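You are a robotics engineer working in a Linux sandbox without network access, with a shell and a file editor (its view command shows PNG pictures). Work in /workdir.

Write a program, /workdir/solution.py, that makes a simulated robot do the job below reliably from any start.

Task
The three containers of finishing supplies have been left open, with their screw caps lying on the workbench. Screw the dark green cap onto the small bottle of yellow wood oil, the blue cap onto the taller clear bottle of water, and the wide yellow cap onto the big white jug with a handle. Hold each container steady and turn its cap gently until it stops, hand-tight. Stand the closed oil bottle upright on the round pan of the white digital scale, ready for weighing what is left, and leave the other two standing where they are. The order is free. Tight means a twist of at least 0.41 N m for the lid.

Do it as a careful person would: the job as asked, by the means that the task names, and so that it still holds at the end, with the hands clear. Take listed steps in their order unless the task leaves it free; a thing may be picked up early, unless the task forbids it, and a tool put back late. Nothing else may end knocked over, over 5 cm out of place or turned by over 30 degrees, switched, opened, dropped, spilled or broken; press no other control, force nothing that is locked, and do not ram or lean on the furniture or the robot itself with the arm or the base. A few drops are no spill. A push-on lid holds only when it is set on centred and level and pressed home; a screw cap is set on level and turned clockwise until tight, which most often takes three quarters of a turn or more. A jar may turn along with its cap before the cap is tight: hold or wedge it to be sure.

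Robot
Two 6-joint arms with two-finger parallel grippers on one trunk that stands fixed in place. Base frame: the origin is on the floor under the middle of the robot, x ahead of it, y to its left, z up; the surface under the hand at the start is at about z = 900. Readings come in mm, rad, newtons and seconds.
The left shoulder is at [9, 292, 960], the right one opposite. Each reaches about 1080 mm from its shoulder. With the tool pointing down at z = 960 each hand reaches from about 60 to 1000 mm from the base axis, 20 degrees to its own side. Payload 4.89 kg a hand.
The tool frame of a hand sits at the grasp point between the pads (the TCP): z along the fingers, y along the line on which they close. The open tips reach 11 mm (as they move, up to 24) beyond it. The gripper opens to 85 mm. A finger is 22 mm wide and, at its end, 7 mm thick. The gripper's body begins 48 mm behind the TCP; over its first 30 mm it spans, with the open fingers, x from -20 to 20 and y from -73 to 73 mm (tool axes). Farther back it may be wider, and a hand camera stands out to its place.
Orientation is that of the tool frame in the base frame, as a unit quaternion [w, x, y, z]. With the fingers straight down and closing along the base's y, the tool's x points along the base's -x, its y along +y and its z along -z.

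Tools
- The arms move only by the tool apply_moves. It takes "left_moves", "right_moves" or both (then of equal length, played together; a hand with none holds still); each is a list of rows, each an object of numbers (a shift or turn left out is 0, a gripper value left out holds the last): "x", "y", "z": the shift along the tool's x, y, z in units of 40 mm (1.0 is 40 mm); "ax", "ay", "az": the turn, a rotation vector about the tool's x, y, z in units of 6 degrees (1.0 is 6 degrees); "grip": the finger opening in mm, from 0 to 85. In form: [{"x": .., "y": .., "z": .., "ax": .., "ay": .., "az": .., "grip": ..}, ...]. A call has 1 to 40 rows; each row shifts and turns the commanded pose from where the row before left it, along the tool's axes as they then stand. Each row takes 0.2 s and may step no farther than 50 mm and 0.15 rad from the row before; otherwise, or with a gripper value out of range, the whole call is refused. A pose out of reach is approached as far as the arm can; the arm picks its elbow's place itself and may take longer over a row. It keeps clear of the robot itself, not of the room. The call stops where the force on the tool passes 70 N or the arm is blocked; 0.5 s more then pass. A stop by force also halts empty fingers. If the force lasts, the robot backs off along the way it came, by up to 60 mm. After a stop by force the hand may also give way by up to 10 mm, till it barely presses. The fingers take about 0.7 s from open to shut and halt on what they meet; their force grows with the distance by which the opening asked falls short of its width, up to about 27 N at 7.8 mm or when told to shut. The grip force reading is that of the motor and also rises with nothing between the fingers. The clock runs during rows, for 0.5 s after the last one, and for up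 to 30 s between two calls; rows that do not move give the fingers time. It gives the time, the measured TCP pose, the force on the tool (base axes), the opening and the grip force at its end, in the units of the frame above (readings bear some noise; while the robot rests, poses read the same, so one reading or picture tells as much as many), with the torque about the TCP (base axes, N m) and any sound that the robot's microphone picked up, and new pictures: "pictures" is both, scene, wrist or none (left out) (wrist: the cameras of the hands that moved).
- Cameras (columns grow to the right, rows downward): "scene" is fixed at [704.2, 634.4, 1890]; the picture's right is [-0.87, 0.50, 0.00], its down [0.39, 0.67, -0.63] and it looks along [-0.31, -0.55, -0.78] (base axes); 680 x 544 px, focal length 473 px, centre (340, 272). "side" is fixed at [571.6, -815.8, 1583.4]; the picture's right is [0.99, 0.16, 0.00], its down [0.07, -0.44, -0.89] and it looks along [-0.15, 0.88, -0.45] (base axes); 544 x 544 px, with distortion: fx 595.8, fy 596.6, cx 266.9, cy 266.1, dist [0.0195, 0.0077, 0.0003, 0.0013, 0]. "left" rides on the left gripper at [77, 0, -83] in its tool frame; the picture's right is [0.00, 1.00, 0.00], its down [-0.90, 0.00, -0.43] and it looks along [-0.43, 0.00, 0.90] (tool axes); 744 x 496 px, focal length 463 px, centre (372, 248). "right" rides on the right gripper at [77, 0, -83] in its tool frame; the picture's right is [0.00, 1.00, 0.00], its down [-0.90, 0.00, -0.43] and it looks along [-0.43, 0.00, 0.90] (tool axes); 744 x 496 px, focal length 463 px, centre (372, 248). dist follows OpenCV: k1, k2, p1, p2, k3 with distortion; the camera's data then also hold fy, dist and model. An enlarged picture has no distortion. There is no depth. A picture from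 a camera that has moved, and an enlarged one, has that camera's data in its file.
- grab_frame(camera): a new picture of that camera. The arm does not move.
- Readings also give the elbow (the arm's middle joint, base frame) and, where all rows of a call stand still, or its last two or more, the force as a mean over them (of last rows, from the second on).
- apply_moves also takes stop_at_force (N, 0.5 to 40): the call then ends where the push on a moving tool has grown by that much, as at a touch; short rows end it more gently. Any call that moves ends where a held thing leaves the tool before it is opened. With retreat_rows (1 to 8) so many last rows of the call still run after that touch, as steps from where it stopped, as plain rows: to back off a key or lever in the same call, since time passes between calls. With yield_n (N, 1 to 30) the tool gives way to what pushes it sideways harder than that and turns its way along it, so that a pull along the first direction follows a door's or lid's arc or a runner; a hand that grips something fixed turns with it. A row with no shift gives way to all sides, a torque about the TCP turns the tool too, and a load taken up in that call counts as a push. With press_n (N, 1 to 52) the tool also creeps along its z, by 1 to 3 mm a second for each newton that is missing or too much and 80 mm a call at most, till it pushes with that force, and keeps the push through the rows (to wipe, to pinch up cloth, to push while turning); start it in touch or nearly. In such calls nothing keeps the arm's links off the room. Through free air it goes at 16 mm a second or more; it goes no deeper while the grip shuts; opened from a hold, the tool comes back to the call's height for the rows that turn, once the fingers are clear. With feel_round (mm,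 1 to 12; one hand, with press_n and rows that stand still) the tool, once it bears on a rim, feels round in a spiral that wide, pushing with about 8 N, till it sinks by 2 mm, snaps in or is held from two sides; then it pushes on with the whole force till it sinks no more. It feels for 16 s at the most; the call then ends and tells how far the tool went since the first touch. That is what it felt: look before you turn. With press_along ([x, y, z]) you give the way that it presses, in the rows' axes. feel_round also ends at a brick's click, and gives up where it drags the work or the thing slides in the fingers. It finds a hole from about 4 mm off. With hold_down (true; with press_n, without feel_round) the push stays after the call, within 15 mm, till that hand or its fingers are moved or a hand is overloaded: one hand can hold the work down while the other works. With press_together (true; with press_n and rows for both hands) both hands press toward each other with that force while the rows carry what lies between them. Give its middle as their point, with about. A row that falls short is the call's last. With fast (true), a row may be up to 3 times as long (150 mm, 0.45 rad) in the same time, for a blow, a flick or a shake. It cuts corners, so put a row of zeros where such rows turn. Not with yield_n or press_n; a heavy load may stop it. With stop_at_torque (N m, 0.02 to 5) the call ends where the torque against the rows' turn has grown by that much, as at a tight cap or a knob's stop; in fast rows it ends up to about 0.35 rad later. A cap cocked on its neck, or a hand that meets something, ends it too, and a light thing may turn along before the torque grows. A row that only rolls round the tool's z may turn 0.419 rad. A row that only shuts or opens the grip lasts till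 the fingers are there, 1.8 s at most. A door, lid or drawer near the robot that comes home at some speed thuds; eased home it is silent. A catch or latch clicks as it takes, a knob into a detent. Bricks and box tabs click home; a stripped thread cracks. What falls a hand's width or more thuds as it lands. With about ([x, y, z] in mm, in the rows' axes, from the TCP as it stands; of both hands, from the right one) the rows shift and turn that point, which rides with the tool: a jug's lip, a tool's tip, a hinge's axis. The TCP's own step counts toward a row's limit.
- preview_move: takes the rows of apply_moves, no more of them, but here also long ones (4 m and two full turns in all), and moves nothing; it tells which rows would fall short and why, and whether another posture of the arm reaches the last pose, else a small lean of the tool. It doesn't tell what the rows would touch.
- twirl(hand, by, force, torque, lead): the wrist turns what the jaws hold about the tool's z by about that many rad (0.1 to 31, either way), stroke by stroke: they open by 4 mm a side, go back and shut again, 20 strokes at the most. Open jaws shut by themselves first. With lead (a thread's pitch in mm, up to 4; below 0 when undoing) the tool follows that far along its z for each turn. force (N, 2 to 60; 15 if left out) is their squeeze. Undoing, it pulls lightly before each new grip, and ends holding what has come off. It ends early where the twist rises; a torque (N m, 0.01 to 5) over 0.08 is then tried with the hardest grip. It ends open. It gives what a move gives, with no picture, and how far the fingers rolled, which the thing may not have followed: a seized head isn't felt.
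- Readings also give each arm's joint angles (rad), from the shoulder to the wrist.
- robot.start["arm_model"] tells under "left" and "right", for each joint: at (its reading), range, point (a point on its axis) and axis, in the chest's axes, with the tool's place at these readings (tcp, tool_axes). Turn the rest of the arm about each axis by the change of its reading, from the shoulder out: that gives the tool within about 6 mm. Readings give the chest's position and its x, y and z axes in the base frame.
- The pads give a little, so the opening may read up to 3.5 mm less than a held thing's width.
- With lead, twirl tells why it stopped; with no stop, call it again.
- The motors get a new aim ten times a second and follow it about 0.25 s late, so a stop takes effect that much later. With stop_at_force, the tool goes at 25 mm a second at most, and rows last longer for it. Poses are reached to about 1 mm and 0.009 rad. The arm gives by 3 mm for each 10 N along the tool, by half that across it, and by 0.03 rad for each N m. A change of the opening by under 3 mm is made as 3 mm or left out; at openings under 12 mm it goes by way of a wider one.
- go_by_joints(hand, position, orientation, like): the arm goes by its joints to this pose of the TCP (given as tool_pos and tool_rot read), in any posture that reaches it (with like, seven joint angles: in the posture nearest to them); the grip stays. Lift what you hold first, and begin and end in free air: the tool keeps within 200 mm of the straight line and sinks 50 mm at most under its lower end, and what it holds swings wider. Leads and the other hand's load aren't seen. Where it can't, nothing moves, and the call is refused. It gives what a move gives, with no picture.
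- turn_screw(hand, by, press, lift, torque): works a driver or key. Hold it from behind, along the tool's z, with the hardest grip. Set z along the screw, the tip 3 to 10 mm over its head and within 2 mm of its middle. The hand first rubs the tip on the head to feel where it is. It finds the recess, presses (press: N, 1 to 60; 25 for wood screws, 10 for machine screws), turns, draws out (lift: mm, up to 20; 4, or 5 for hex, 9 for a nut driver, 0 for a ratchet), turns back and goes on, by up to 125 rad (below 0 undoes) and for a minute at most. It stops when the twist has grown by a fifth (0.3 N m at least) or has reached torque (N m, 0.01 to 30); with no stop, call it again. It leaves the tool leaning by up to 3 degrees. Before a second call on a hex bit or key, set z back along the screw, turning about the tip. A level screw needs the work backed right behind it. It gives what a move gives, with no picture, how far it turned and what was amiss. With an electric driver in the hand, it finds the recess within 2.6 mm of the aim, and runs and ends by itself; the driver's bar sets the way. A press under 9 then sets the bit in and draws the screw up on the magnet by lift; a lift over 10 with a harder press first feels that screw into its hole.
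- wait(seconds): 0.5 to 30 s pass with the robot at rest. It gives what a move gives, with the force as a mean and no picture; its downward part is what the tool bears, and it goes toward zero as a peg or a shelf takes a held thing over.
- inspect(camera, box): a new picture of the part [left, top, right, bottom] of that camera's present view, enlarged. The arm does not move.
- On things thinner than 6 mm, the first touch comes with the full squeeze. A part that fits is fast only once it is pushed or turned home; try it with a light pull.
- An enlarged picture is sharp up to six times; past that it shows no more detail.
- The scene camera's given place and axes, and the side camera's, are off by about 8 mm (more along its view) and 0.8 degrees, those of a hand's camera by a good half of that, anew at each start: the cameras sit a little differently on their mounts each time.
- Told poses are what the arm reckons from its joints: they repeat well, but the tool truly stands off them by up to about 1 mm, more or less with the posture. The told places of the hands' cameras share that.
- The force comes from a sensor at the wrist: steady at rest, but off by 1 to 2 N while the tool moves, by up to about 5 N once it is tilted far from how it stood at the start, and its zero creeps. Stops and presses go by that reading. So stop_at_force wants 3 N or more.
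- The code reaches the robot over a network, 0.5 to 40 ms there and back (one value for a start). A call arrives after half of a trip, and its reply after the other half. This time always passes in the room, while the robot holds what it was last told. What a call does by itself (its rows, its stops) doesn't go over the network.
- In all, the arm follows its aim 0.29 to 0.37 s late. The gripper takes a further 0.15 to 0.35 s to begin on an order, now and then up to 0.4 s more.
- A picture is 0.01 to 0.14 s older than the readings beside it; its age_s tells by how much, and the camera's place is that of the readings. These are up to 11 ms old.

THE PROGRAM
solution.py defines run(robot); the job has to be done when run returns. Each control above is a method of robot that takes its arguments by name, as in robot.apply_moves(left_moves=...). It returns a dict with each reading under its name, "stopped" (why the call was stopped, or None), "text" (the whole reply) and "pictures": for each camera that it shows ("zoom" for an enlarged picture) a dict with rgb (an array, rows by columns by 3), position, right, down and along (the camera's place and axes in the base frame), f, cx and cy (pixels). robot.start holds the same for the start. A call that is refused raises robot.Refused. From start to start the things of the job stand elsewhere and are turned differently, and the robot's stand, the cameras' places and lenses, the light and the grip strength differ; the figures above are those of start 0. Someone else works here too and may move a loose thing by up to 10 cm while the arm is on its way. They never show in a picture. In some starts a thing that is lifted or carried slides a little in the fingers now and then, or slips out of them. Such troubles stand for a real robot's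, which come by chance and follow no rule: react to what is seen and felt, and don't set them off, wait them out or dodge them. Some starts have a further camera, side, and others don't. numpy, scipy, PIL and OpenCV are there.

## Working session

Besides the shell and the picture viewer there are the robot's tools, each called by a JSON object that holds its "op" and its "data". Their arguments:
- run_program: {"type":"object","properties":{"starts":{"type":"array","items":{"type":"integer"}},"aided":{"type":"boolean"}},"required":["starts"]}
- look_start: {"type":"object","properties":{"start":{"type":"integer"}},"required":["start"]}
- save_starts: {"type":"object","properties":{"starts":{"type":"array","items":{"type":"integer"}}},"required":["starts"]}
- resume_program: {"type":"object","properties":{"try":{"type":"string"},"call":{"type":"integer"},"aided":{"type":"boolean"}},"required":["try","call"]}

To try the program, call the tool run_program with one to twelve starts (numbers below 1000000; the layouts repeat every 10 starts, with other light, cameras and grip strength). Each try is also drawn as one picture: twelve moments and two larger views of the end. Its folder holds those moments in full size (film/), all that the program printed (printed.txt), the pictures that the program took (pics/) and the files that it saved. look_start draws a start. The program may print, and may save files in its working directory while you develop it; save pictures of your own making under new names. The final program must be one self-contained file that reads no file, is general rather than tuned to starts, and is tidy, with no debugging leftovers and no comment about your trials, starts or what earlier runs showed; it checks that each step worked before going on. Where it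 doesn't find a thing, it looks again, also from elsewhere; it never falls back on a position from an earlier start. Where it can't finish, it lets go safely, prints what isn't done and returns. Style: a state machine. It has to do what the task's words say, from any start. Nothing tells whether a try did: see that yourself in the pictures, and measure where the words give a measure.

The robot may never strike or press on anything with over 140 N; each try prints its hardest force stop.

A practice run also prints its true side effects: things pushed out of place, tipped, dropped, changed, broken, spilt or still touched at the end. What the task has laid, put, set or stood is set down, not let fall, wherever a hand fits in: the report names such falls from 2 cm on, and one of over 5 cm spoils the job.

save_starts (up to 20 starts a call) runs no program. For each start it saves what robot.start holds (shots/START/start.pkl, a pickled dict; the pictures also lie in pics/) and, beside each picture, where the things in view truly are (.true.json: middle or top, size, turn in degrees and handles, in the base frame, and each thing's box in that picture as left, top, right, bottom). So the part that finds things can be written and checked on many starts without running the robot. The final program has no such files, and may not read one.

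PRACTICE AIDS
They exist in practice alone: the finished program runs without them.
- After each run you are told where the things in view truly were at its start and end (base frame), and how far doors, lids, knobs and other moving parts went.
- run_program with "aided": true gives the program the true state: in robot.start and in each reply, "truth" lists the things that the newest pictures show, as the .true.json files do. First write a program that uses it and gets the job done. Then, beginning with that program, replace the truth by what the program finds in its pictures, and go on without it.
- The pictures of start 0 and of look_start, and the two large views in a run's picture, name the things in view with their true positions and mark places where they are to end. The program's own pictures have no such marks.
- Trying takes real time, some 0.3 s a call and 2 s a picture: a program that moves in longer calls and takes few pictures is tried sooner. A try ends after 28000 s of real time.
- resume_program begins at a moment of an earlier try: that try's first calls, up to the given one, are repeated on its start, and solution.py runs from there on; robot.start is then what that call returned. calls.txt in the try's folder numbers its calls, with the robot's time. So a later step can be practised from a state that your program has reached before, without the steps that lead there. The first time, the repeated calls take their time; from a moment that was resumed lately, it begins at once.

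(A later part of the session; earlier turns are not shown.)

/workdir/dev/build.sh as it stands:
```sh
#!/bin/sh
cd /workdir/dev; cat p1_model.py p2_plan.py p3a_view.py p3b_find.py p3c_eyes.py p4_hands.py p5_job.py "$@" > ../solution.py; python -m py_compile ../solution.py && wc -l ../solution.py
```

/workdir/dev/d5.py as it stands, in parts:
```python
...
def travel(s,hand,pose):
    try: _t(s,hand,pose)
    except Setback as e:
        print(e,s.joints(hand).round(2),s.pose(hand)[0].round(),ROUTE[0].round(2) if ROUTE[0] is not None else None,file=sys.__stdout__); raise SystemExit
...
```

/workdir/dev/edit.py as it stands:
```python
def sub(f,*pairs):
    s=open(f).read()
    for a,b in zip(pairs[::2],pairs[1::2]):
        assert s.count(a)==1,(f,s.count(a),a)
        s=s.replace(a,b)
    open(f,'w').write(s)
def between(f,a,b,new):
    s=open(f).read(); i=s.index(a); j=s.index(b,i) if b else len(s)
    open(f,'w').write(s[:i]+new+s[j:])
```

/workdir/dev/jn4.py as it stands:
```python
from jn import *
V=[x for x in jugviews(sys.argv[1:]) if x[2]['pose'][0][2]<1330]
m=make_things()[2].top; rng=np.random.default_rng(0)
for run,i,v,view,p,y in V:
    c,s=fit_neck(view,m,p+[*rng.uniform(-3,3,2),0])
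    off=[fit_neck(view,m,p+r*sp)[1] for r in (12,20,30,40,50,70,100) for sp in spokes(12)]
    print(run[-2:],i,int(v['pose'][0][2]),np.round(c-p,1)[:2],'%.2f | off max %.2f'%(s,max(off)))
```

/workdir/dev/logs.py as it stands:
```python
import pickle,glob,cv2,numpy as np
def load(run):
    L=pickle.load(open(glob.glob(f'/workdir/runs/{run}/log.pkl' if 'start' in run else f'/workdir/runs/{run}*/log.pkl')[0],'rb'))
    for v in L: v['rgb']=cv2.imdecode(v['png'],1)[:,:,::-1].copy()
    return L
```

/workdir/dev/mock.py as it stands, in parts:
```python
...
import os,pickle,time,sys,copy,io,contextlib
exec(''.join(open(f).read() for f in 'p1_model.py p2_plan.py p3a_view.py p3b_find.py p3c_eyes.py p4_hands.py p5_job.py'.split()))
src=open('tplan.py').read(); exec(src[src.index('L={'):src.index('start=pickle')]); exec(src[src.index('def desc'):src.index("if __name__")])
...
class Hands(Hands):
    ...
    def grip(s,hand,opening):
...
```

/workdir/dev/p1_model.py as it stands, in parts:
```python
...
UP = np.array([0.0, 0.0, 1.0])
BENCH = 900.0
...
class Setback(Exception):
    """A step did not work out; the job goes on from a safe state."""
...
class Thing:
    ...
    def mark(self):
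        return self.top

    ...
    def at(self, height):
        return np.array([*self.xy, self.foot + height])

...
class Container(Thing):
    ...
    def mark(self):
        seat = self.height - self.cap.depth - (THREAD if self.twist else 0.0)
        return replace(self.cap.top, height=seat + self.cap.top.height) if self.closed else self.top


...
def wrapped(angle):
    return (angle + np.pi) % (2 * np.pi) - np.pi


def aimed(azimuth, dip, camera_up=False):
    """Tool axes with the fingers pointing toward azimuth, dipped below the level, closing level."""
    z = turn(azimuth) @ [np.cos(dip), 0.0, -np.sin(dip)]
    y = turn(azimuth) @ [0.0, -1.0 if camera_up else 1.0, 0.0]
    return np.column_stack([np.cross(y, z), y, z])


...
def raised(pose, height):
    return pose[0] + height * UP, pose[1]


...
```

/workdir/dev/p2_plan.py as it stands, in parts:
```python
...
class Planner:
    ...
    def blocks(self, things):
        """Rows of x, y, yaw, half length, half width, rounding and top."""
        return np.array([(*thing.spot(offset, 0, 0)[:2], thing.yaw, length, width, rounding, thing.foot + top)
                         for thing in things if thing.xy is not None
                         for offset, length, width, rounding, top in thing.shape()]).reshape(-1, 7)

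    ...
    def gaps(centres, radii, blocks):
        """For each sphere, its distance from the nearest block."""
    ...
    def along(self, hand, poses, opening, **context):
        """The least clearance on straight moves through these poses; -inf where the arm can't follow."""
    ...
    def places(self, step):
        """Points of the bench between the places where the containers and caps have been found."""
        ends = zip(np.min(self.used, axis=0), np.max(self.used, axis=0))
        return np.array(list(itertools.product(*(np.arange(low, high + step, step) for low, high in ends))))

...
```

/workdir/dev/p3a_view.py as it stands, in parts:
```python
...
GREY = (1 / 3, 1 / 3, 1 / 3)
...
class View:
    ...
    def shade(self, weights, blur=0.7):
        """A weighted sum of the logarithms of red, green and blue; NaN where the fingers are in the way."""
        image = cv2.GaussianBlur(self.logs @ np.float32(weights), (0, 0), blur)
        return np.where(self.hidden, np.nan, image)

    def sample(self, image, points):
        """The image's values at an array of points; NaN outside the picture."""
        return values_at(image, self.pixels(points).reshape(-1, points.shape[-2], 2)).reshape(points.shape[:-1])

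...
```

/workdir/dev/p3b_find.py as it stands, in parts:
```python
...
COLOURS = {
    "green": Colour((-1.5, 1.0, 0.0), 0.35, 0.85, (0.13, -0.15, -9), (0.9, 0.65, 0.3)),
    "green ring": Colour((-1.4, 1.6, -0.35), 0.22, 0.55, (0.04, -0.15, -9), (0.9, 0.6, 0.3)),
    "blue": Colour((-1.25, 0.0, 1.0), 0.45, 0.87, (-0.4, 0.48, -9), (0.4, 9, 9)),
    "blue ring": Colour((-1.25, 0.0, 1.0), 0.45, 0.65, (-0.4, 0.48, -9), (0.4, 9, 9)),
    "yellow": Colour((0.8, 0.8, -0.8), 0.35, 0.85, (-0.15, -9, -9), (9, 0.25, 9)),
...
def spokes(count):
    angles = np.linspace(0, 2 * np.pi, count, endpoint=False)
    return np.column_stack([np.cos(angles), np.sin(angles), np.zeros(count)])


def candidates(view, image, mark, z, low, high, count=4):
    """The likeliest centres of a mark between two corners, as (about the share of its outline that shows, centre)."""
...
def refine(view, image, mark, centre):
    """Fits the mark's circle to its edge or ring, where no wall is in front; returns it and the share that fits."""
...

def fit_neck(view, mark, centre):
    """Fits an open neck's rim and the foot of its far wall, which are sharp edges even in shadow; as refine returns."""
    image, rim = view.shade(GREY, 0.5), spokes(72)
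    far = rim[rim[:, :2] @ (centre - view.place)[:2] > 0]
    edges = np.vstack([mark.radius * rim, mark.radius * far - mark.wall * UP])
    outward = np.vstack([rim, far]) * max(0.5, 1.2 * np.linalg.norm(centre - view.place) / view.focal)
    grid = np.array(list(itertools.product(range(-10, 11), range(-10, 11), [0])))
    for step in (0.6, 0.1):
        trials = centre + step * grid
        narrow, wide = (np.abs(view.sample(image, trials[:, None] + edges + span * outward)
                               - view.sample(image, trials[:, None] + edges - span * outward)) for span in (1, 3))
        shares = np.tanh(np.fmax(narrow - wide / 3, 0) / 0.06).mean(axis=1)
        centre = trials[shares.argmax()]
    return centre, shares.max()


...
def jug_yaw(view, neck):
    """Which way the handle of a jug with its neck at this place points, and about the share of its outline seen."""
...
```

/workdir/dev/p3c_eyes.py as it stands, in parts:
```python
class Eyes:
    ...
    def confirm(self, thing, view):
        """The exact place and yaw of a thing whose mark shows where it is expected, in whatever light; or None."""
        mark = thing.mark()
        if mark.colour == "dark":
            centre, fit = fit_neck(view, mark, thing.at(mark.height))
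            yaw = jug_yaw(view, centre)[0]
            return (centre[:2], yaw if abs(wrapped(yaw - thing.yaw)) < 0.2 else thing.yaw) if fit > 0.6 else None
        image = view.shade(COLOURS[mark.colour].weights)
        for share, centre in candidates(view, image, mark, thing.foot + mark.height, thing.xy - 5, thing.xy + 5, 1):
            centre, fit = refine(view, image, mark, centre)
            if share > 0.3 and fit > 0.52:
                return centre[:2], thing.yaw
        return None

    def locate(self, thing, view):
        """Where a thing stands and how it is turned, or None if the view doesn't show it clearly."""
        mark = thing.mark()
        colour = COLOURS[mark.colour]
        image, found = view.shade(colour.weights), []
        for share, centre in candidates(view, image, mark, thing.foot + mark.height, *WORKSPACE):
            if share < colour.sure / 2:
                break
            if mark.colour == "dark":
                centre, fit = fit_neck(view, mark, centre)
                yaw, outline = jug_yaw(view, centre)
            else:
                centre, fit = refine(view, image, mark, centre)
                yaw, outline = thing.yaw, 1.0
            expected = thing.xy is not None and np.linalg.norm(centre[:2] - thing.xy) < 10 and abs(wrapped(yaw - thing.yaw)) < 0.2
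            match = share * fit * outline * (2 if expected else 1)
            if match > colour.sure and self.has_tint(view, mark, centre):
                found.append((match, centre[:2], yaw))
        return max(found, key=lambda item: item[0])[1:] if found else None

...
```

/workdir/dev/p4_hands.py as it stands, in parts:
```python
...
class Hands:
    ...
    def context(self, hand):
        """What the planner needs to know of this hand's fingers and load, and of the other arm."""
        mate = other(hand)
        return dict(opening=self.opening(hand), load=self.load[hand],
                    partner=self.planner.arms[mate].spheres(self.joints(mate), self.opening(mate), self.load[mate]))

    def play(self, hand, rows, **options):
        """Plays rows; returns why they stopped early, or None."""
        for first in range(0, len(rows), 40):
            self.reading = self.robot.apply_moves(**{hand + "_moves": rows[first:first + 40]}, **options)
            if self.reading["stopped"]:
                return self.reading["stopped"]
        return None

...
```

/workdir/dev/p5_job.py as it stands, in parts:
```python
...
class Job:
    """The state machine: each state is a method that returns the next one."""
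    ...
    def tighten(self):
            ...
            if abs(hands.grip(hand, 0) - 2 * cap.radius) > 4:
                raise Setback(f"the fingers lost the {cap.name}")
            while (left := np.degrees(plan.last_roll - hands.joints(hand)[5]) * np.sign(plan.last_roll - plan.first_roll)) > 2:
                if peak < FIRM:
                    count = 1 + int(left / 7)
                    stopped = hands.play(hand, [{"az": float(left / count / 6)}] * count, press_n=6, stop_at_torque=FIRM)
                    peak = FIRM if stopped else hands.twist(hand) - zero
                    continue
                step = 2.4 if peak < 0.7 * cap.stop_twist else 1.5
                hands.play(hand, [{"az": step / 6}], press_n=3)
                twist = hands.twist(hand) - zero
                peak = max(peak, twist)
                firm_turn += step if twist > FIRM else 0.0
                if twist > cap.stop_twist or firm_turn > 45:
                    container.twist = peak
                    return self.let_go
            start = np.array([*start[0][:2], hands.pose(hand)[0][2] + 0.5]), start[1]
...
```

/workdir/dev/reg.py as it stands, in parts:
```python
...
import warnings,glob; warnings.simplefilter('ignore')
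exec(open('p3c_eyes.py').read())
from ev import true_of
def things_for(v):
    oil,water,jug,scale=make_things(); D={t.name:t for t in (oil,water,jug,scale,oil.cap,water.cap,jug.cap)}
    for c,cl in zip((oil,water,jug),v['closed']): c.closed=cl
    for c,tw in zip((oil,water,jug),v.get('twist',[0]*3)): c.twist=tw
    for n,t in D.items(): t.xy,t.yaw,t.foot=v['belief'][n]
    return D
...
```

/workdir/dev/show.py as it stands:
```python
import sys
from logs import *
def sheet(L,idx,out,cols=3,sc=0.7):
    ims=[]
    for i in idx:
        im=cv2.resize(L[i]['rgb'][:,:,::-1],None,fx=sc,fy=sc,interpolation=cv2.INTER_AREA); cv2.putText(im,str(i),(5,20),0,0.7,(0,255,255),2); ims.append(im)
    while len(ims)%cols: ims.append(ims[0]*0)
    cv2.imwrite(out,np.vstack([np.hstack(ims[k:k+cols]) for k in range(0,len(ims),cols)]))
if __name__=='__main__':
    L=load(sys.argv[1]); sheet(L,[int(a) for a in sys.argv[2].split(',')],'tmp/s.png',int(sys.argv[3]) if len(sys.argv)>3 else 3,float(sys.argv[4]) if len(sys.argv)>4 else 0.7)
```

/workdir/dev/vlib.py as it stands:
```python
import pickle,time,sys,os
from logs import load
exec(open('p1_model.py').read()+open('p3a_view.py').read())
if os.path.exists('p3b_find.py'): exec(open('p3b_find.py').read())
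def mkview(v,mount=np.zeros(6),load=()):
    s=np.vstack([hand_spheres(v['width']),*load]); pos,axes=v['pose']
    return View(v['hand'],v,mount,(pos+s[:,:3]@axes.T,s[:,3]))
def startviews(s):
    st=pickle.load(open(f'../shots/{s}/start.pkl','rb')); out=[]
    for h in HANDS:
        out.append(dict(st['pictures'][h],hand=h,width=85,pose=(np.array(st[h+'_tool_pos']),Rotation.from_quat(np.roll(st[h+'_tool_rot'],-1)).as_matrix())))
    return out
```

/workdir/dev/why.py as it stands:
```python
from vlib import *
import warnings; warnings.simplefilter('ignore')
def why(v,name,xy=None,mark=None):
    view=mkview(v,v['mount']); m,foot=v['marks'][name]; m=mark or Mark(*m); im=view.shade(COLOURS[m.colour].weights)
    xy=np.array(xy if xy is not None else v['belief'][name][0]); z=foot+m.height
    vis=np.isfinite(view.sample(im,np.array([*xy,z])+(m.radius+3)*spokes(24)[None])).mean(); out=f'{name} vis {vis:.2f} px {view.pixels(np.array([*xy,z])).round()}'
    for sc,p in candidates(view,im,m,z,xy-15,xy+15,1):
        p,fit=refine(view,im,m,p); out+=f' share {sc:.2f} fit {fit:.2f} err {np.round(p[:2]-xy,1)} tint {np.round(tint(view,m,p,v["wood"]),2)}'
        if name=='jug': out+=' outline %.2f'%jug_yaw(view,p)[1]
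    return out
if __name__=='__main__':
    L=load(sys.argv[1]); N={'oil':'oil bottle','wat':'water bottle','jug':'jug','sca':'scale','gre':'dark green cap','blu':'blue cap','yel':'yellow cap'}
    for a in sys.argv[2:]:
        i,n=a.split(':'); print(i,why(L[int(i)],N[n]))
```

```bash
cd /workdir/dev; python why.py 016_start38 23:oil 24:oil 28:oil 29:oil 30:oil 26:oil; python - <<'E'
from show import *
A=load('016_start38'); B=load('016_start45'); C=load('016_start43')
sheet(A+B+C,[23,29,24,len(A)+28,len(A)+len(B)+21,len(A)+14],'tmp/s.png',3,0.8)
for L,i in ((B,28),(C,21)): print([t for t in L[i]['truth'] if t['name']=='lid'],L[i]['lies'],L[i+1]['lies'])
E
grep -n "left the tool" ../runs/016_start4[35]/trace.txt | cut -c1-330; grep -c . ../runs/016_start43/trace.txt; grep -i -m3 "thud" ../runs/016_start4[35]/calls.txt
```

```text
23 oil bottle vis 1.00 px [361. 304.] share 0.76 fit 0.51 err [-0.6  2.2] tint [ 0.34  0.36 -0.74]
24 oil bottle vis 1.00 px [182. 237.] share 0.72 fit 0.94 err [-1.1  0.6] tint [0.13 0.37 0.13]
28 oil bottle vis 1.00 px [353. 305.] share 0.63 fit 0.32 err [ 6.8 -2. ] tint [ 0.1   0.36 -0.07]
29 oil bottle vis 1.00 px [354. 241.] share 0.37 fit 0.73 err [-0.1  0.6] tint [0.08 0.36 0.18]
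30 oil bottle vis 1.00 px [182. 237.] share 0.77 fit 0.94 err [-0.1  1.2] tint [0.12 0.37 0.11]
26 oil bottle vis 1.00 px [358. 229.] share 0.76 fit 1.00 err [-0.2  1.8] tint [ 0.19  0.37 -0.05]
[{'name': 'lid', 'centre': [437.0, 271.0, 908.0], 'size': [34.0, 34.0, 16.0], 'yaw': -83.0, 'tilt': 0, 'foot_top_z': [900.0, 916.0]}, {'name': 'lid', 'centre': [400.0, 100.0, 908.0], 'size': [34.0, 34.0, 16.0], 'yaw': -90.0, 'tilt': 0, 'foot_top_z': [900.0, 916.0]}, {'name': 'lid', 'centre': [400.0, -150.0, 911.0], 'size': [48.0, 48.0, 22.0], 'yaw': -90.0, 'tilt': 0, 'foot_top_z': [900.0, 922.0]}] [(0, True), (0, False), (0, False)] [(0, True), (0, False), (0, False)]
[{'name': 'lid', 'centre': [417.0, 297.0, 908.0], 'size': [34.0, 34.0, 16.0], 'yaw': -77.0, 'tilt': 0, 'foot_top_z': [900.0, 916.0]}, {'name': 'lid', 'centre': [400.0, 50.0, 908.0], 'size': [34.0, 34.0, 16.0], 'yaw': -90.0, 'tilt': 0, 'foot_top_z': [900.0, 916.0]}] [(0, True), (0, False), (0, False)] [(0, True), (0, False), (0, False)]
../runs/016_start43/trace.txt:65:112.0 l move<fetch_cap n6 p[430.3, 270.6, 995.0] q6 0.042 F[-0.3, -0.7, 0.1] T-0.03 w0.0/20.7 stopped in row 6 (left hand): the held thing left the tool; the commanded pose is now the measured one  {'stopped in row 6 (left hand)': 'the held thing left the tool; the commanded pose is now the measu
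../runs/016_start45/trace.txt:90:144.6 l travel<watch<ready_hold<steady_container n6 p[487.2, 247.6, 1068.8] q6 0.66 F[-1.0, -0.2, -0.7] T0.01 w22.8/0.4 stopped in row 6 (left hand): the held thing left the tool; the commanded pose is now the measured one thud {'heard': 'thud', 'stopped in row 6 (left hand)': 'the held thing lef
348
```

View /workdir/dev/tmp/s.png

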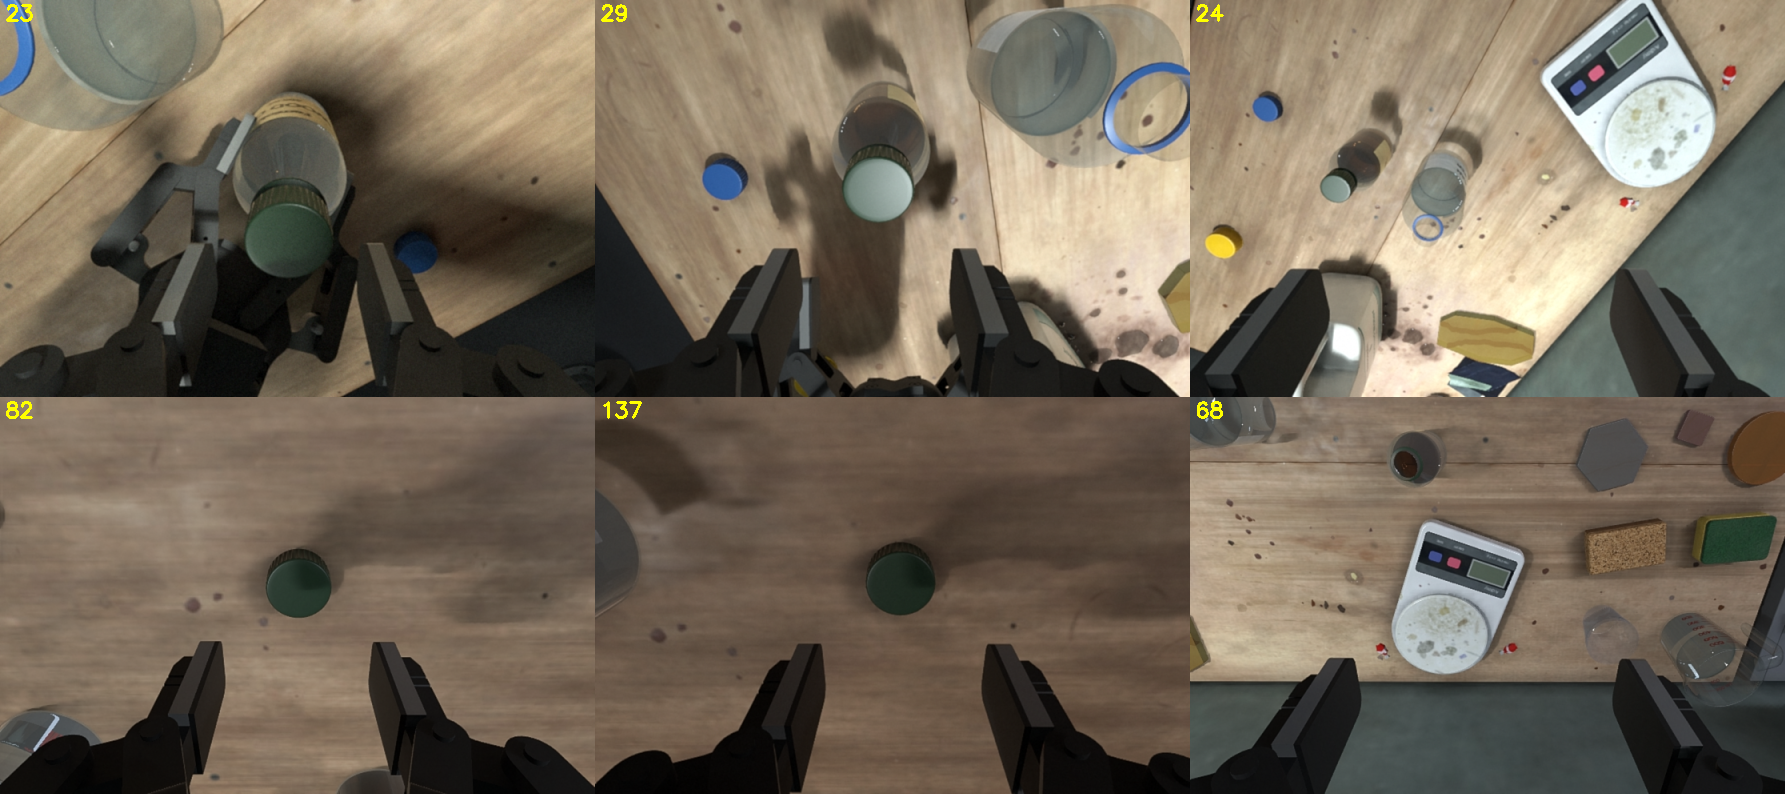

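```bash
cd /workdir/dev; cat > capedge.py <<'E'
from reg import *
def fit_edges(view, mark, centre, shades, sat=0.06):
    images, rim = [view.shade(w, 0.5) for w in shades], spokes(72)
    edges = mark.radius * rim
    outward = rim * max(0.5, 1.2 * np.linalg.norm(centre - view.place) / view.focal)
    grid = np.array(list(itertools.product(range(-10, 11), range(-10, 11), [0])))
    for step in (0.6, 0.1):
        trials = centre + step * grid; S=[]
        for image in images:
            narrow, wide = (np.abs(view.sample(image, trials[:, None] + edges + span * outward)
                               - view.sample(image, trials[:, None] + edges - span * outward)) for span in (1, 3))
            S.append(np.fmax(narrow - wide / 3, 0))
        shares = np.tanh(np.max(S,axis=0) / sat).mean(axis=1)
        centre = trials[shares.argmax()]
    return centre, shares.max()
rng=np.random.default_rng(0); R={}
for run in [os.path.basename(d) for a in sys.argv[1:] for d in sorted(glob.glob(f'../runs/{a}*')) if os.path.exists(d+'/log.pkl')]:
    L=load(run)
    for i,v in enumerate(L):
        if 'mount' not in v or 'look_over' in v['where']: continue
        view=mkview(v,v['mount']); D=things_for(v)
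        for n in v['found']:
            t=D[n]; m=t.mark()
            if m.colour not in('green','blue','yellow'): continue
            lids=[q for q in v['truth'] if q['name']=='lid' and np.linalg.norm(np.array(q['centre'][:2])-t.xy)<8]
            if not lids: continue
            p=np.array([*lids[0]['centre'][:2],t.foot+m.height])
            c,s=fit_edges(view,m,p+[*rng.uniform(-3,3,2),0],[GREY]); d=(p-view.place)[:2]; d/=np.linalg.norm(d); e=(c-p)[:2]
            off=[fit_edges(view,m,p+r*sp,[GREY])[1] for r in (14,35) for sp in spokes(3)]
            R.setdefault((m.colour,'cap' in n),[]).append((s,max(off),e@d,np.cross(d,e),f'{run[-2:]}:{i}',v['found'][n] is None))
for k,r in sorted(R.items()):
    a=np.array([x[:4] for x in r]); print(k,len(a),'true',np.percentile(a[:,0],[0,5,50]).round(2),'off',np.percentile(a[:,1],[50,95,100]).round(2),'err',a[:,2:].mean(0).round(1),a[:,2:].std(0).round(1),np.abs(a[:,2:]).max(0).round(1),[(x[4],round(float(x[0]),2),round(x[2],1),round(x[3],1)) for x in r if x[5]])
E
python capedge.py 015 016
```

```text
('blue', False) 34 true [0.74 0.8  0.91] off [0.49 0.59 0.62] err [-0.2  0. ] [1. 1.] [2.6 1.9] []
('blue', True) 34 true [0.81 0.83 0.93] off [0.45 0.59 0.65] err [-0.3 -0.1] [0.9 0.9] [2.2 1.8] []Traceback (most recent call last):
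  File "/workdir/dev/capedge.py", line 32, in <module>
    a=np.array([x[:4] for x in r]); print(k,len(a),'true',np.percentile(a[:,0],[0,5,50]).round(2),'off',np.percentile(a[:,1],[50,95,100]).round(2),'err',a[:,2:].mean(0).round(1),a[:,2:].std(0).round(1),np.abs(a[:,2:]).max(0).round(1),[(x[4],round(float(x[0]),2),round(x[2],1),round(x[3],1)) for x in r if x[5]])
                                                                                                                                                                                                                                                                                    ~~~~~^^^^^^^^
TypeError: type numpy.ndarray doesn't define __round__ method
```

```bash
cd /workdir/dev; sed -i 's/round(x\[2\],1),round(x\[3\],1))/round(float(x[2]),1),round(float(x[3]),1))/' capedge.py; python capedge.py 015 016
```

```text
('blue', False) 34 true [0.74 0.8  0.91] off [0.49 0.59 0.62] err [-0.2  0. ] [1. 1.] [2.6 1.9] []
('blue', True) 34 true [0.81 0.83 0.93] off [0.45 0.59 0.65] err [-0.3 -0.1] [0.9 0.9] [2.2 1.8] []
('green', False) 54 true [0.77 0.82 0.94] off [0.53 0.68 0.74] err [-0.3 -0.2] [0.9 0.7] [2.9 1.5] [('38:23', 0.93, -1.4, -0.8), ('38:29', 0.77, 0.0, -0.7)]
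('green', True) 44 true [0.84 0.86 0.94] off [0.39 0.58 0.63] err [-0.2 -0.5] [0.8 0.9] [2.4 2.1] []
('yellow', False) 34 true [0.65 0.67 0.88] off [0.42 0.54 0.58] err [ 0.2 -0.1] [0.9 1. ] [2.2 1.9] []
('yellow', True) 34 true [0.77 0.79 0.91] off [0.38 0.5  0.54] err [ 0.3 -0. ] [0.9 0.8] [2.1 1.7] []
```

```bash
cd /workdir/dev; python - <<'E'
from edit import *
between('p3b_find.py','def fit_neck(','    grid = np.array(list(itertools.product(range(-10, 11)','''def fit_edges(view, mark, centre):
    """Like refine, but by sharp edges, which show even in shadow or glare. An open neck adds the foot of its far wall."""
    image, rim = view.shade(GREY, 0.5), spokes(72)
    far = rim[(rim[:, :2] @ (centre - view.place)[:2] > 0) & (mark.colour == "dark")]
    edges = np.vstack([mark.radius * rim, mark.radius * far - mark.wall * UP])
    outward = np.vstack([rim, far]) * max(0.5, 1.2 * np.linalg.norm(centre - view.place) / view.focal)
''')
between('p3c_eyes.py','        mark = thing.mark()\n        if mark.colour == "dark":\n            centre, fit = fit_neck(view, mark, thing.at','    def locate(self','''        mark = thing.mark()
        expected = thing.at(mark.height)
        if mark.colour == "dark":
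            centre, fit = fit_edges(view, mark, expected)
            yaw = jug_yaw(view, centre)[0]
            return (centre[:2], yaw if abs(wrapped(yaw - thing.yaw)) < 0.2 else thing.yaw) if fit > 0.6 else None
        image = view.shade(COLOURS[mark.colour].weights)
        for share, centre in candidates(view, image, mark, expected[2], thing.xy - 5, thing.xy + 5, 1):
            centre, fit = refine(view, image, mark, centre)
            if share > 0.3 and fit > 0.52:
                return centre[:2], thing.yaw
        centre, fit = fit_edges(view, mark, expected) if mark.wall else (None, 0.0)
        return (centre[:2], thing.yaw) if fit > 0.75 else None

''')
sub('p3c_eyes.py','fit_neck','fit_edges')
sub('p5_job.py','else 1.5','else 1.0')
E
sed -i 's/fit_neck/fit_edges/g' fp.py trk.py jn4.py jn5.py; cat slide.py; python - <<'E'
from logs import *
import os
for p in sorted(glob.glob('../runs/01[2-6]*/log.pkl')):
    run=os.path.basename(os.path.dirname(p)); L=pickle.load(open(p,'rb')); first={}; out=[]
    for i,v in enumerate(L):
        for t in v['truth'] or []:
            if t['name']=='lid' or 'centre' not in t: continue
            c=np.array(t['centre'][:2]); f=first.setdefault(t['name'],c)
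            if np.linalg.norm(c-f)>8 and 'wood oil' not in t['name']: out.append((i,t['name'],f,c)); first[t['name']]=c
    print(run,out)
E
```

```text
# where a held cap or bottle truly is, in the tool frame
import sys,glob,os,numpy as np
from logs import load
for run in [os.path.basename(d) for a in sys.argv[1:] for d in sorted(glob.glob(f'../runs/{a}*')) if os.path.exists(d+'/log.pkl')]:
    out=[]
    for i,v in enumerate(load(run)):
        p,R=v['pose']
        for t in v['truth'] or []:
            if 'centre' not in t: continue
            d=R.T@(np.array(t['centre'])-p)
            if np.linalg.norm(d)<40 and (t['name']=='lid' and v['width']<50 and 'let_go' not in v['where'] or 'oil' in t['name'] and 55<v['width']<65):
                out.append(f"{i}{t['name'][0]}({d[0]:.1f},{d[1]:.1f},{d[2]:.1f})")
    print(run,' '.join(out))
012_start0 [(38, 'crumpled red sweet wrapper', array([832., 184.]), array([829., 401.])), (39, 'crumpled red sweet wrapper', array([829., 401.]), array([832., 184.]))]
012_start3 [(25, 'crumpled red sweet wrapper', array([932., 184.]), array([929., 401.])), (26, 'crumpled red sweet wrapper', array([929., 401.]), array([932., 184.])), (26, 'crumpled red sweet wrapper', array([932., 184.]), array([929., 401.])), (27, 'crumpled red sweet wrapper', array([929., 401.]), array([932., 184.])), (27, 'crumpled red sweet wrapper', array([932., 184.]), array([929., 401.])), (28, 'crumpled red sweet wrapper', array([929., 401.]), array([932., 184.])), (28, 'crumpled red sweet wrapper', array([932., 184.]), array([929., 401.]))]
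012_start5 [(23, 'crumpled red sweet wrapper', array([932., 234.]), array([929., 450.]))]
013_start20 [(20, 'crumpled red sweet wrapper', array([832., 184.]), array([829., 401.])), (21, 'crumpled red sweet wrapper', array([829., 401.]), array([832., 184.])), (22, 'crumpled red sweet wrapper', array([832., 184.]), array([829., 401.])), (25, 'crumpled red sweet wrapper', array([829., 401.]), array([832., 184.])), (28, 'crumpled red sweet wrapper', array([832., 184.]), array([829., 401.])), (29, 'crumpled red sweet wrapper', array([829., 401.]), array([832., 184.])), (29, 'crumpled red sweet wrapper', array([832., 184.]), array([829., 401.])), (30, 'crumpled red sweet wrapper', array([829., 401.]), array([832., 184.])), (30, 'crumpled red sweet wrapper', array([832., 184.]), array([829., 401.])), (31, 'crumpled red sweet wrapper', array([829., 401.]), array([832., 184.])), (31, 'crumpled red sweet wrapper', array([832., 184.]), array([829., 401.])), (38, 'crumpled red sweet wrapper', array([829., 401.]), array([832., 184.]))]
013_start23 [(21, 'crumpled red sweet wrapper', array([932., 184.]), array([929., 400.])), (22, 'crumpled red sweet wrapper', array([929., 400.]), array([932., 184.])), (22, 'crumpled red sweet wrapper', array([932., 184.]), array([929., 400.])), (23, 'crumpled red sweet wrapper', array([929., 400.]), array([932., 184.])), (23, 'crumpled red sweet wrapper', array([932., 184.]), array([929., 400.])), (24, 'crumpled red sweet wrapper', array([929., 400.]), array([932., 184.])), (24, 'crumpled red sweet wrapper', array([932., 184.]), array([929., 400.])), (27, 'crumpled red sweet wrapper', array([929., 400.]), array([932., 184.])), (27, 'crumpled red sweet wrapper', array([932., 184.]), array([929., 400.])), (30, 'crumpled red sweet wrapper', array([929.,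 400.]), array([932., 184.])), (30, 'crumpled red sweet wrapper', array([932., 184.]), array([929., 400.])), (33, 'crumpled red sweet wrapper', array([929., 400.]), array([932., 184.])), (33, 'crumpled red sweet wrapper', array([932., 184.]), array([929., 400.])), (36, 'crumpled red sweet wrapper', array([929., 400.]), array([932., 184.])), (36, 'crumpled red sweet wrapper', array([932., 184.]), array([929., 400.]))]
013_start24 [(36, 'crumpled red sweet wrapper', array([882., 184.]), array([879., 400.])), (37, 'crumpled red sweet wrapper', array([879., 400.]), array([882., 184.])), (37, 'crumpled red sweet wrapper', array([882., 184.]), array([879., 400.])), (38, 'crumpled red sweet wrapper', array([879., 400.]), array([882., 184.])), (38, 'crumpled red sweet wrapper', array([882., 184.]), array([879., 400.])), (39, 'crumpled red sweet wrapper', array([879., 400.]), array([882., 184.])), (39, 'crumpled red sweet wrapper', array([882., 184.]), array([879., 400.]))]
014_start30 [(19, 'crumpled red sweet wrapper', array([832., 184.]), array([829., 401.])), (20, 'crumpled red sweet wrapper', array([829., 401.]), array([832., 184.])), (22, 'crumpled red sweet wrapper', array([832., 184.]), array([829., 401.])), (25, 'crumpled red sweet wrapper', array([829., 401.]), array([832., 184.])), (26, 'crumpled red sweet wrapper', array([832., 184.]), array([829., 401.])), (32, 'crumpled red sweet wrapper', array([829., 401.]), array([832., 184.])), (44, 'crumpled red sweet wrapper', array([832., 184.]), array([829., 401.]))]
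014_start34 [(30, 'crumpled red sweet wrapper', array([882., 184.]), array([879., 400.]))]
015_start31 [(27, 'crumpled red sweet wrapper', array([879., 451.]), array([882., 234.]))]
015_start32 [(40, 'crumpled red sweet wrapper', array([882., 184.]), array([879., 400.])), (41, 'crumpled red sweet wrapper', array([879., 400.]), array([882., 184.])), (41, 'crumpled red sweet wrapper', array([882., 184.]), array([879., 400.])), (42, 'crumpled red sweet wrapper', array([879., 400.]), array([882., 184.])), (42, 'crumpled red sweet wrapper', array([882., 184.]), array([879., 400.])), (43, 'crumpled red sweet wrapper', array([879., 400.]), array([882., 184.])), (43, 'crumpled red sweet wrapper', array([882., 184.]), array([879., 400.])), (44, 'crumpled red sweet wrapper', array([879., 400.]), array([882., 184.])), (44, 'crumpled red sweet wrapper', array([882., 184.]), array([879., 400.])), (47, 'crumpled red sweet wrapper', array([879., 400.]), array([882., 184.])), (47, 'crumpled red sweet wrapper', array([882., 184.]), array([879., 400.])), (48, 'crumpled red sweet wrapper', array([879., 400.]), array([882., 184.])), (54, 'crumpled red sweet wrapper', array([882., 184.]), array([879., 400.])), (55, 'crumpled red sweet wrapper', array([879., 400.]), array([882., 184.])), (57, 'crumpled red sweet wrapper', array([882., 184.]), array([879., 400.]))]
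015_start33 [(19, 'crumpled red sweet wrapper', array([932., 184.]), array([929., 401.])), (20, 'crumpled red sweet wrapper', array([929., 401.]), array([932., 184.])), (20, 'crumpled red sweet wrapper', array([932., 184.]), array([929., 401.])), (21, 'crumpled red sweet wrapper', array([929., 401.]), array([932., 184.])), (21, 'crumpled red sweet wrapper', array([932., 184.]), array([929., 401.])), (24, 'crumpled red sweet wrapper', array([929., 401.]), array([932., 184.])), (26, 'crumpled red sweet wrapper', array([932., 184.]), array([929., 401.])), (27, 'crumpled red sweet wrapper', array([929., 401.]), array([932., 184.])), (27, 'crumpled red sweet wrapper', array([932., 184.]), array([929., 401.])), (28, 'crumpled red sweet wrapper', array([929., 401.]), array([932., 184.])), (28, 'crumpled red sweet wrapper', array([932., 184.]), array([929., 401.])), (33, 'crumpled red sweet wrapper', array([929., 401.]), array([932., 184.])), (33, 'crumpled red sweet wrapper', array([932., 184.]), array([929., 401.])), (34, 'crumpled red sweet wrapper', array([929., 401.]), array([932., 184.])), (34, 'crumpled red sweet wrapper', array([932., 184.]), array([929., 401.])), (35, 'crumpled red sweet wrapper', array([929., 401.]), array([932., 184.])), (35, 'crumpled red sweet wrapper', array([932., 184.]), array([929., 401.])), (40, 'crumpled red sweet wrapper', array([929., 401.]), array([932., 184.])), (40, 'crumpled red sweet wrapper', array([932., 184.]), array([929., 401.])), (41, 'crumpled red sweet wrapper', array([929., 401.]), array([932., 184.])), (41, 'crumpled red sweet wrapper', array([932., 184.]), array([929., 401.])), (42, 'crumpled red sweet wrapper', array([929., 401.]), array([932., 184.])), (42, 'crumpled red sweet wrapper', array([932., 184.]), array([929., 401.])),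 (43, 'crumpled red sweet wrapper', array([929., 401.]), array([932., 184.])), (43, 'crumpled red sweet wrapper', array([932., 184.]), array([929., 401.])), (44, 'crumpled red sweet wrapper', array([929., 401.]), array([932., 184.])), (44, 'crumpled red sweet wrapper', array([932., 184.]), array([929., 401.])), (47, 'crumpled red sweet wrapper', array([929., 401.]), array([932., 184.])), (47, 'crumpled red sweet wrapper', array([932., 184.]), array([929., 401.])), (48, 'crumpled red sweet wrapper', array([929., 401.]), array([932., 184.])), (48, 'crumpled red sweet wrapper', array([932., 184.]), array([929., 401.]))]
015_start35 [(24, 'crumpled red sweet wrapper', array([929., 450.]), array([932., 234.])), (25, 'crumpled red sweet wrapper', array([932., 234.]), array([929., 450.])), (25, 'crumpled red sweet wrapper', array([929., 450.]), array([932., 234.])), (26, 'crumpled red sweet wrapper', array([932., 234.]), array([929., 450.])), (27, 'crumpled red sweet wrapper', array([929., 450.]), array([932., 234.])), (27, 'crumpled red sweet wrapper', array([932., 234.]), array([929., 450.])), (28, 'crumpled red sweet wrapper', array([929., 450.]), array([932., 234.])), (28, 'crumpled red sweet wrapper', array([932., 234.]), array([929., 450.])), (31, 'crumpled red sweet wrapper', array([929., 450.]), array([932., 234.])), (31, 'crumpled red sweet wrapper', array([932., 234.]), array([929., 450.])), (32, 'crumpled red sweet wrapper', array([929., 450.]), array([932., 234.])), (32, 'crumpled red sweet wrapper', array([932., 234.]), array([929., 450.])), (39, 'crumpled red sweet wrapper', array([929., 450.]), array([932., 234.])), (39, 'crumpled red sweet wrapper', array([932., 234.]), array([929., 450.])), (40, 'crumpled red sweet wrapper', array([929., 450.]), array([932., 234.])),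 (42, 'crumpled red sweet wrapper', array([932., 234.]), array([929., 450.]))]
015_start36 [(25, 'crumpled red sweet wrapper', array([932., 234.]), array([929., 450.])), (26, 'crumpled red sweet wrapper', array([929., 450.]), array([932., 234.])), (26, 'crumpled red sweet wrapper', array([932., 234.]), array([929., 450.])), (27, 'crumpled red sweet wrapper', array([929., 450.]), array([932., 234.])), (27, 'crumpled red sweet wrapper', array([932., 234.]), array([929., 450.])), (28, 'crumpled red sweet wrapper', array([929., 450.]), array([932., 234.])), (28, 'crumpled red sweet wrapper', array([932., 234.]), array([929., 450.])), (32, 'crumpled red sweet wrapper', array([929., 450.]), array([932., 234.])), (32, 'crumpled red sweet wrapper', array([932., 234.]), array([929., 450.])), (33, 'crumpled red sweet wrapper', array([929., 450.]), array([932., 234.])), (33, 'crumpled red sweet wrapper', array([932., 234.]), array([929., 450.])), (40, 'crumpled red sweet wrapper', array([929., 450.]), array([932., 234.]))]
016_start37 [(18, 'crumpled red sweet wrapper', array([832., 184.]), array([829., 401.])), (19, 'crumpled red sweet wrapper', array([829., 401.]), array([832., 184.])), (19, 'crumpled red sweet wrapper', array([832., 184.]), array([829., 401.])), (20, 'crumpled red sweet wrapper', array([829., 401.]), array([832., 184.])), (20, 'crumpled red sweet wrapper', array([832., 184.]), array([829., 401.])), (21, 'crumpled red sweet wrapper', array([829., 401.]), array([832., 184.])), (21, 'crumpled red sweet wrapper', array([832., 184.]), array([829., 401.])), (22, 'crumpled red sweet wrapper', array([829., 401.]), array([832., 184.])), (22, 'crumpled red sweet wrapper', array([832., 184.]), array([829., 401.])), (25, 'crumpled red sweet wrapper', array([829., 401.]), array([832.,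 184.])), (25, 'crumpled red sweet wrapper', array([832., 184.]), array([829., 401.])), (26, 'crumpled red sweet wrapper', array([829., 401.]), array([832., 184.])), (26, 'crumpled red sweet wrapper', array([832., 184.]), array([829., 401.])), (32, 'crumpled red sweet wrapper', array([829., 401.]), array([832., 184.]))]
016_start38 [(33, 'crumpled red sweet wrapper', array([882., 184.]), array([879., 401.])), (38, 'crumpled red sweet wrapper', array([879., 401.]), array([882., 184.])), (39, 'crumpled red sweet wrapper', array([882., 184.]), array([879., 401.])), (40, 'crumpled red sweet wrapper', array([879., 401.]), array([882., 184.])), (40, 'crumpled red sweet wrapper', array([882., 184.]), array([879., 401.])), (41, 'crumpled red sweet wrapper', array([879., 401.]), array([882., 184.])), (41, 'crumpled red sweet wrapper', array([882., 184.]), array([879., 401.])), (42, 'crumpled red sweet wrapper', array([879., 401.]), array([882., 184.])), (42, 'crumpled red sweet wrapper', array([882., 184.]), array([879., 401.]))]
016_start39 [(21, 'crumpled red sweet wrapper', array([932., 184.]), array([929., 400.])), (22, 'crumpled red sweet wrapper', array([929., 400.]), array([932., 184.])), (22, 'crumpled red sweet wrapper', array([932., 184.]), array([929., 400.])), (23, 'crumpled red sweet wrapper', array([929., 400.]), array([932., 184.])), (23, 'crumpled red sweet wrapper', array([932., 184.]), array([929., 400.])), (24, 'crumpled red sweet wrapper', array([929., 400.]), array([932., 184.])), (24, 'crumpled red sweet wrapper', array([932., 184.]), array([929., 400.])), (28, 'crumpled red sweet wrapper', array([929., 400.]), array([932., 184.])), (28, 'crumpled red sweet wrapper', array([932., 184.]), array([929., 400.])), (29, 'crumpled red sweet wrapper', array([929., 400.]),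 array([932., 184.])), (29, 'crumpled red sweet wrapper', array([932., 184.]), array([929., 400.]))]
016_start40 [(19, 'crumpled red sweet wrapper', array([832., 184.]), array([829., 401.])), (20, 'crumpled red sweet wrapper', array([829., 401.]), array([832., 184.])), (22, 'crumpled red sweet wrapper', array([832., 184.]), array([829., 401.])), (25, 'crumpled red sweet wrapper', array([829., 401.]), array([832., 184.])), (26, 'crumpled red sweet wrapper', array([832., 184.]), array([829., 401.])), (32, 'crumpled red sweet wrapper', array([829., 401.]), array([832., 184.]))]
016_start41 [(24, 'crumpled red sweet wrapper', array([879., 450.]), array([882., 234.]))]
016_start42 [(20, 'crumpled red sweet wrapper', array([882., 184.]), array([879., 400.])), (21, 'crumpled red sweet wrapper', array([879., 400.]), array([882., 184.])), (21, 'crumpled red sweet wrapper', array([882., 184.]), array([879., 400.])), (22, 'crumpled red sweet wrapper', array([879., 400.]), array([882., 184.])), (22, 'crumpled red sweet wrapper', array([882., 184.]), array([879., 400.])), (23, 'crumpled red sweet wrapper', array([879., 400.]), array([882., 184.])), (23, 'crumpled red sweet wrapper', array([882., 184.]), array([879., 400.])), (24, 'crumpled red sweet wrapper', array([879., 400.]), array([882., 184.])), (24, 'crumpled red sweet wrapper', array([882., 184.]), array([879., 400.])), (27, 'crumpled red sweet wrapper', array([879., 400.]), array([882., 184.])), (27, 'crumpled red sweet wrapper', array([882., 184.]), array([879., 400.])), (33, 'crumpled red sweet wrapper', array([879., 400.]), array([882., 184.])), (34, 'crumpled red sweet wrapper', array([882., 184.]), array([879., 400.])), (35, 'crumpled red sweet wrapper', array([879., 400.]), array([882., 184.])), (37, 'crumpled red sweet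 wrapper', array([882., 184.]), array([879., 400.]))]
016_start43 [(23, 'crumpled red sweet wrapper', array([932., 184.]), array([929., 400.])), (24, 'crumpled red sweet wrapper', array([929., 400.]), array([932., 184.])), (24, 'crumpled red sweet wrapper', array([932., 184.]), array([929., 400.])), (25, 'crumpled red sweet wrapper', array([929., 400.]), array([932., 184.])), (25, 'crumpled red sweet wrapper', array([932., 184.]), array([929., 400.])), (26, 'crumpled red sweet wrapper', array([929., 400.]), array([932., 184.])), (26, 'crumpled red sweet wrapper', array([932., 184.]), array([929., 400.])), (27, 'crumpled red sweet wrapper', array([929., 400.]), array([932., 184.])), (27, 'crumpled red sweet wrapper', array([932., 184.]), array([929., 400.])), (30, 'crumpled red sweet wrapper', array([929., 400.]), array([932., 184.])), (30, 'crumpled red sweet wrapper', array([932., 184.]), array([929., 400.])), (31, 'crumpled red sweet wrapper', array([929., 400.]), array([932., 184.])), (31, 'crumpled red sweet wrapper', array([932., 184.]), array([929., 400.]))]
016_start44 [(27, 'crumpled red sweet wrapper', array([882., 184.]), array([879., 401.]))]
016_start45 [(30, 'crumpled red sweet wrapper', array([929., 451.]), array([932., 234.])), (31, 'crumpled red sweet wrapper', array([932., 234.]), array([929., 451.])), (31, 'crumpled red sweet wrapper', array([929., 451.]), array([932., 234.])), (32, 'crumpled red sweet wrapper', array([932., 234.]), array([929., 451.])), (33, 'crumpled red sweet wrapper', array([929., 451.]), array([932., 234.])), (33, 'crumpled red sweet wrapper', array([932., 234.]), array([929., 451.])), (34, 'crumpled red sweet wrapper', array([929., 451.]), array([932., 234.])), (34, 'crumpled red sweet wrapper', array([932., 234.]), array([929., 451.])),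 (38, 'crumpled red sweet wrapper', array([929., 451.]), array([932., 234.])), (38, 'crumpled red sweet wrapper', array([932., 234.]), array([929., 451.])), (39, 'crumpled red sweet wrapper', array([929., 451.]), array([932., 234.])), (39, 'crumpled red sweet wrapper', array([932., 234.]), array([929., 451.])), (46, 'crumpled red sweet wrapper', array([929., 451.]), array([932., 234.])), (46, 'crumpled red sweet wrapper', array([932., 234.]), array([929., 451.])), (47, 'crumpled red sweet wrapper', array([929., 451.]), array([932., 234.])), (49, 'crumpled red sweet wrapper', array([932., 234.]), array([929., 451.]))]
016_start46 [(22, 'crumpled red sweet wrapper', array([932., 234.]), array([929., 450.])), (23, 'crumpled red sweet wrapper', array([929., 450.]), array([932., 234.])), (23, 'crumpled red sweet wrapper', array([932., 234.]), array([929., 450.])), (24, 'crumpled red sweet wrapper', array([929., 450.]), array([932., 234.])), (24, 'crumpled red sweet wrapper', array([932., 234.]), array([929., 450.])), (25, 'crumpled red sweet wrapper', array([929., 450.]), array([932., 234.])), (25, 'crumpled red sweet wrapper', array([932., 234.]), array([929., 450.])), (28, 'crumpled red sweet wrapper', array([929., 450.]), array([932., 234.])), (29, 'crumpled red sweet wrapper', array([932., 234.]), array([929., 450.])), (35, 'crumpled red sweet wrapper', array([929., 450.]), array([932., 234.]))]
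016_start47 [(18, 'crumpled red sweet wrapper', array([832., 184.]), array([829., 401.])), (19, 'crumpled red sweet wrapper', array([829., 401.]), array([832., 184.])), (19, 'crumpled red sweet wrapper', array([832., 184.]), array([829., 401.])), (20, 'crumpled red sweet wrapper', array([829., 401.]), array([832., 184.])), (20, 'crumpled red sweet wrapper', array([832., 184.]), array([829., 401.])), (21, 'crumpled red sweet wrapper', array([829., 401.]), array([832., 184.])), (21, 'crumpled red sweet wrapper', array([832., 184.]), array([829., 401.])), (22, 'crumpled red sweet wrapper', array([829., 401.]), array([832., 184.])), (22, 'crumpled red sweet wrapper', array([832., 184.]), array([829., 401.])), (25, 'crumpled red sweet wrapper', array([829., 401.]), array([832., 184.])), (25, 'crumpled red sweet wrapper', array([832., 184.]), array([829., 401.])), (26, 'crumpled red sweet wrapper', array([829., 401.]), array([832., 184.])), (26, 'crumpled red sweet wrapper', array([832., 184.]), array([829., 401.])), (32, 'crumpled red sweet wrapper', array([829., 401.]), array([832., 184.]))]
016_start48 [(26, 'crumpled red sweet wrapper', array([882., 184.]), array([879., 400.])), (31, 'crumpled red sweet wrapper', array([879., 400.]), array([882., 184.])), (32, 'crumpled red sweet wrapper', array([882., 184.]), array([879., 400.])), (33, 'crumpled red sweet wrapper', array([879., 400.]), array([882., 184.])), (33, 'crumpled red sweet wrapper', array([882., 184.]), array([879., 400.])), (34, 'crumpled red sweet wrapper', array([879., 400.]), array([882., 184.])), (34, 'crumpled red sweet wrapper', array([882., 184.]), array([879., 400.])), (35, 'crumpled red sweet wrapper', array([879., 400.]), array([882., 184.])), (35, 'crumpled red sweet wrapper', array([882., 184.]), array([879.,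 400.]))]
```

```bash
cd /workdir/dev; cat > drop.py <<'E'

# ---- development only: let each cap fall once
_steady = Job.steady_container
def _steady_drop(self):
    done = self.__dict__.setdefault('_dropped', set())
    if self.cap_held and self.container.name not in done:
        done.add(self.container.name)
        rng = np.random.default_rng(int(self.hands.reading['clock'] * 1000)); hand = self.pick.hand
        for _ in range(500):
            pos = np.array([*self.planner.places(20)[rng.integers(len(self.planner.places(20)))], BENCH + rng.uniform(90, 200)])
            pose = pos, aimed(rng.uniform(-3.1, 3.1), np.radians(rng.uniform(-15, 35)), rng.random() < 0.5)
            if self.planner.along(hand, [pose, raised(pose, 100)], **self.hands.context(hand)) > 30 and \
               self.planner.gaps(np.array([[*pos[:2], BENCH + 10]]), 0, self.planner.blocks(self.things))[0] > 50:
                break
        self.hands.travel(hand, pose); self.hands.grip(hand, 70); self.hands.play(hand, [{}] * 5)
        print('dropped', self.container.cap.name, 'from', pose[0].round())
        raise Setback('test drop')
    return _steady(self)
_steady_drop.__name__ = 'steady_container'
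Job.steady_container = _steady_drop
MAX_SETBACKS = 12
E
./build.sh dbg.py drop.py
```

```text
1676 ../solution.py
```

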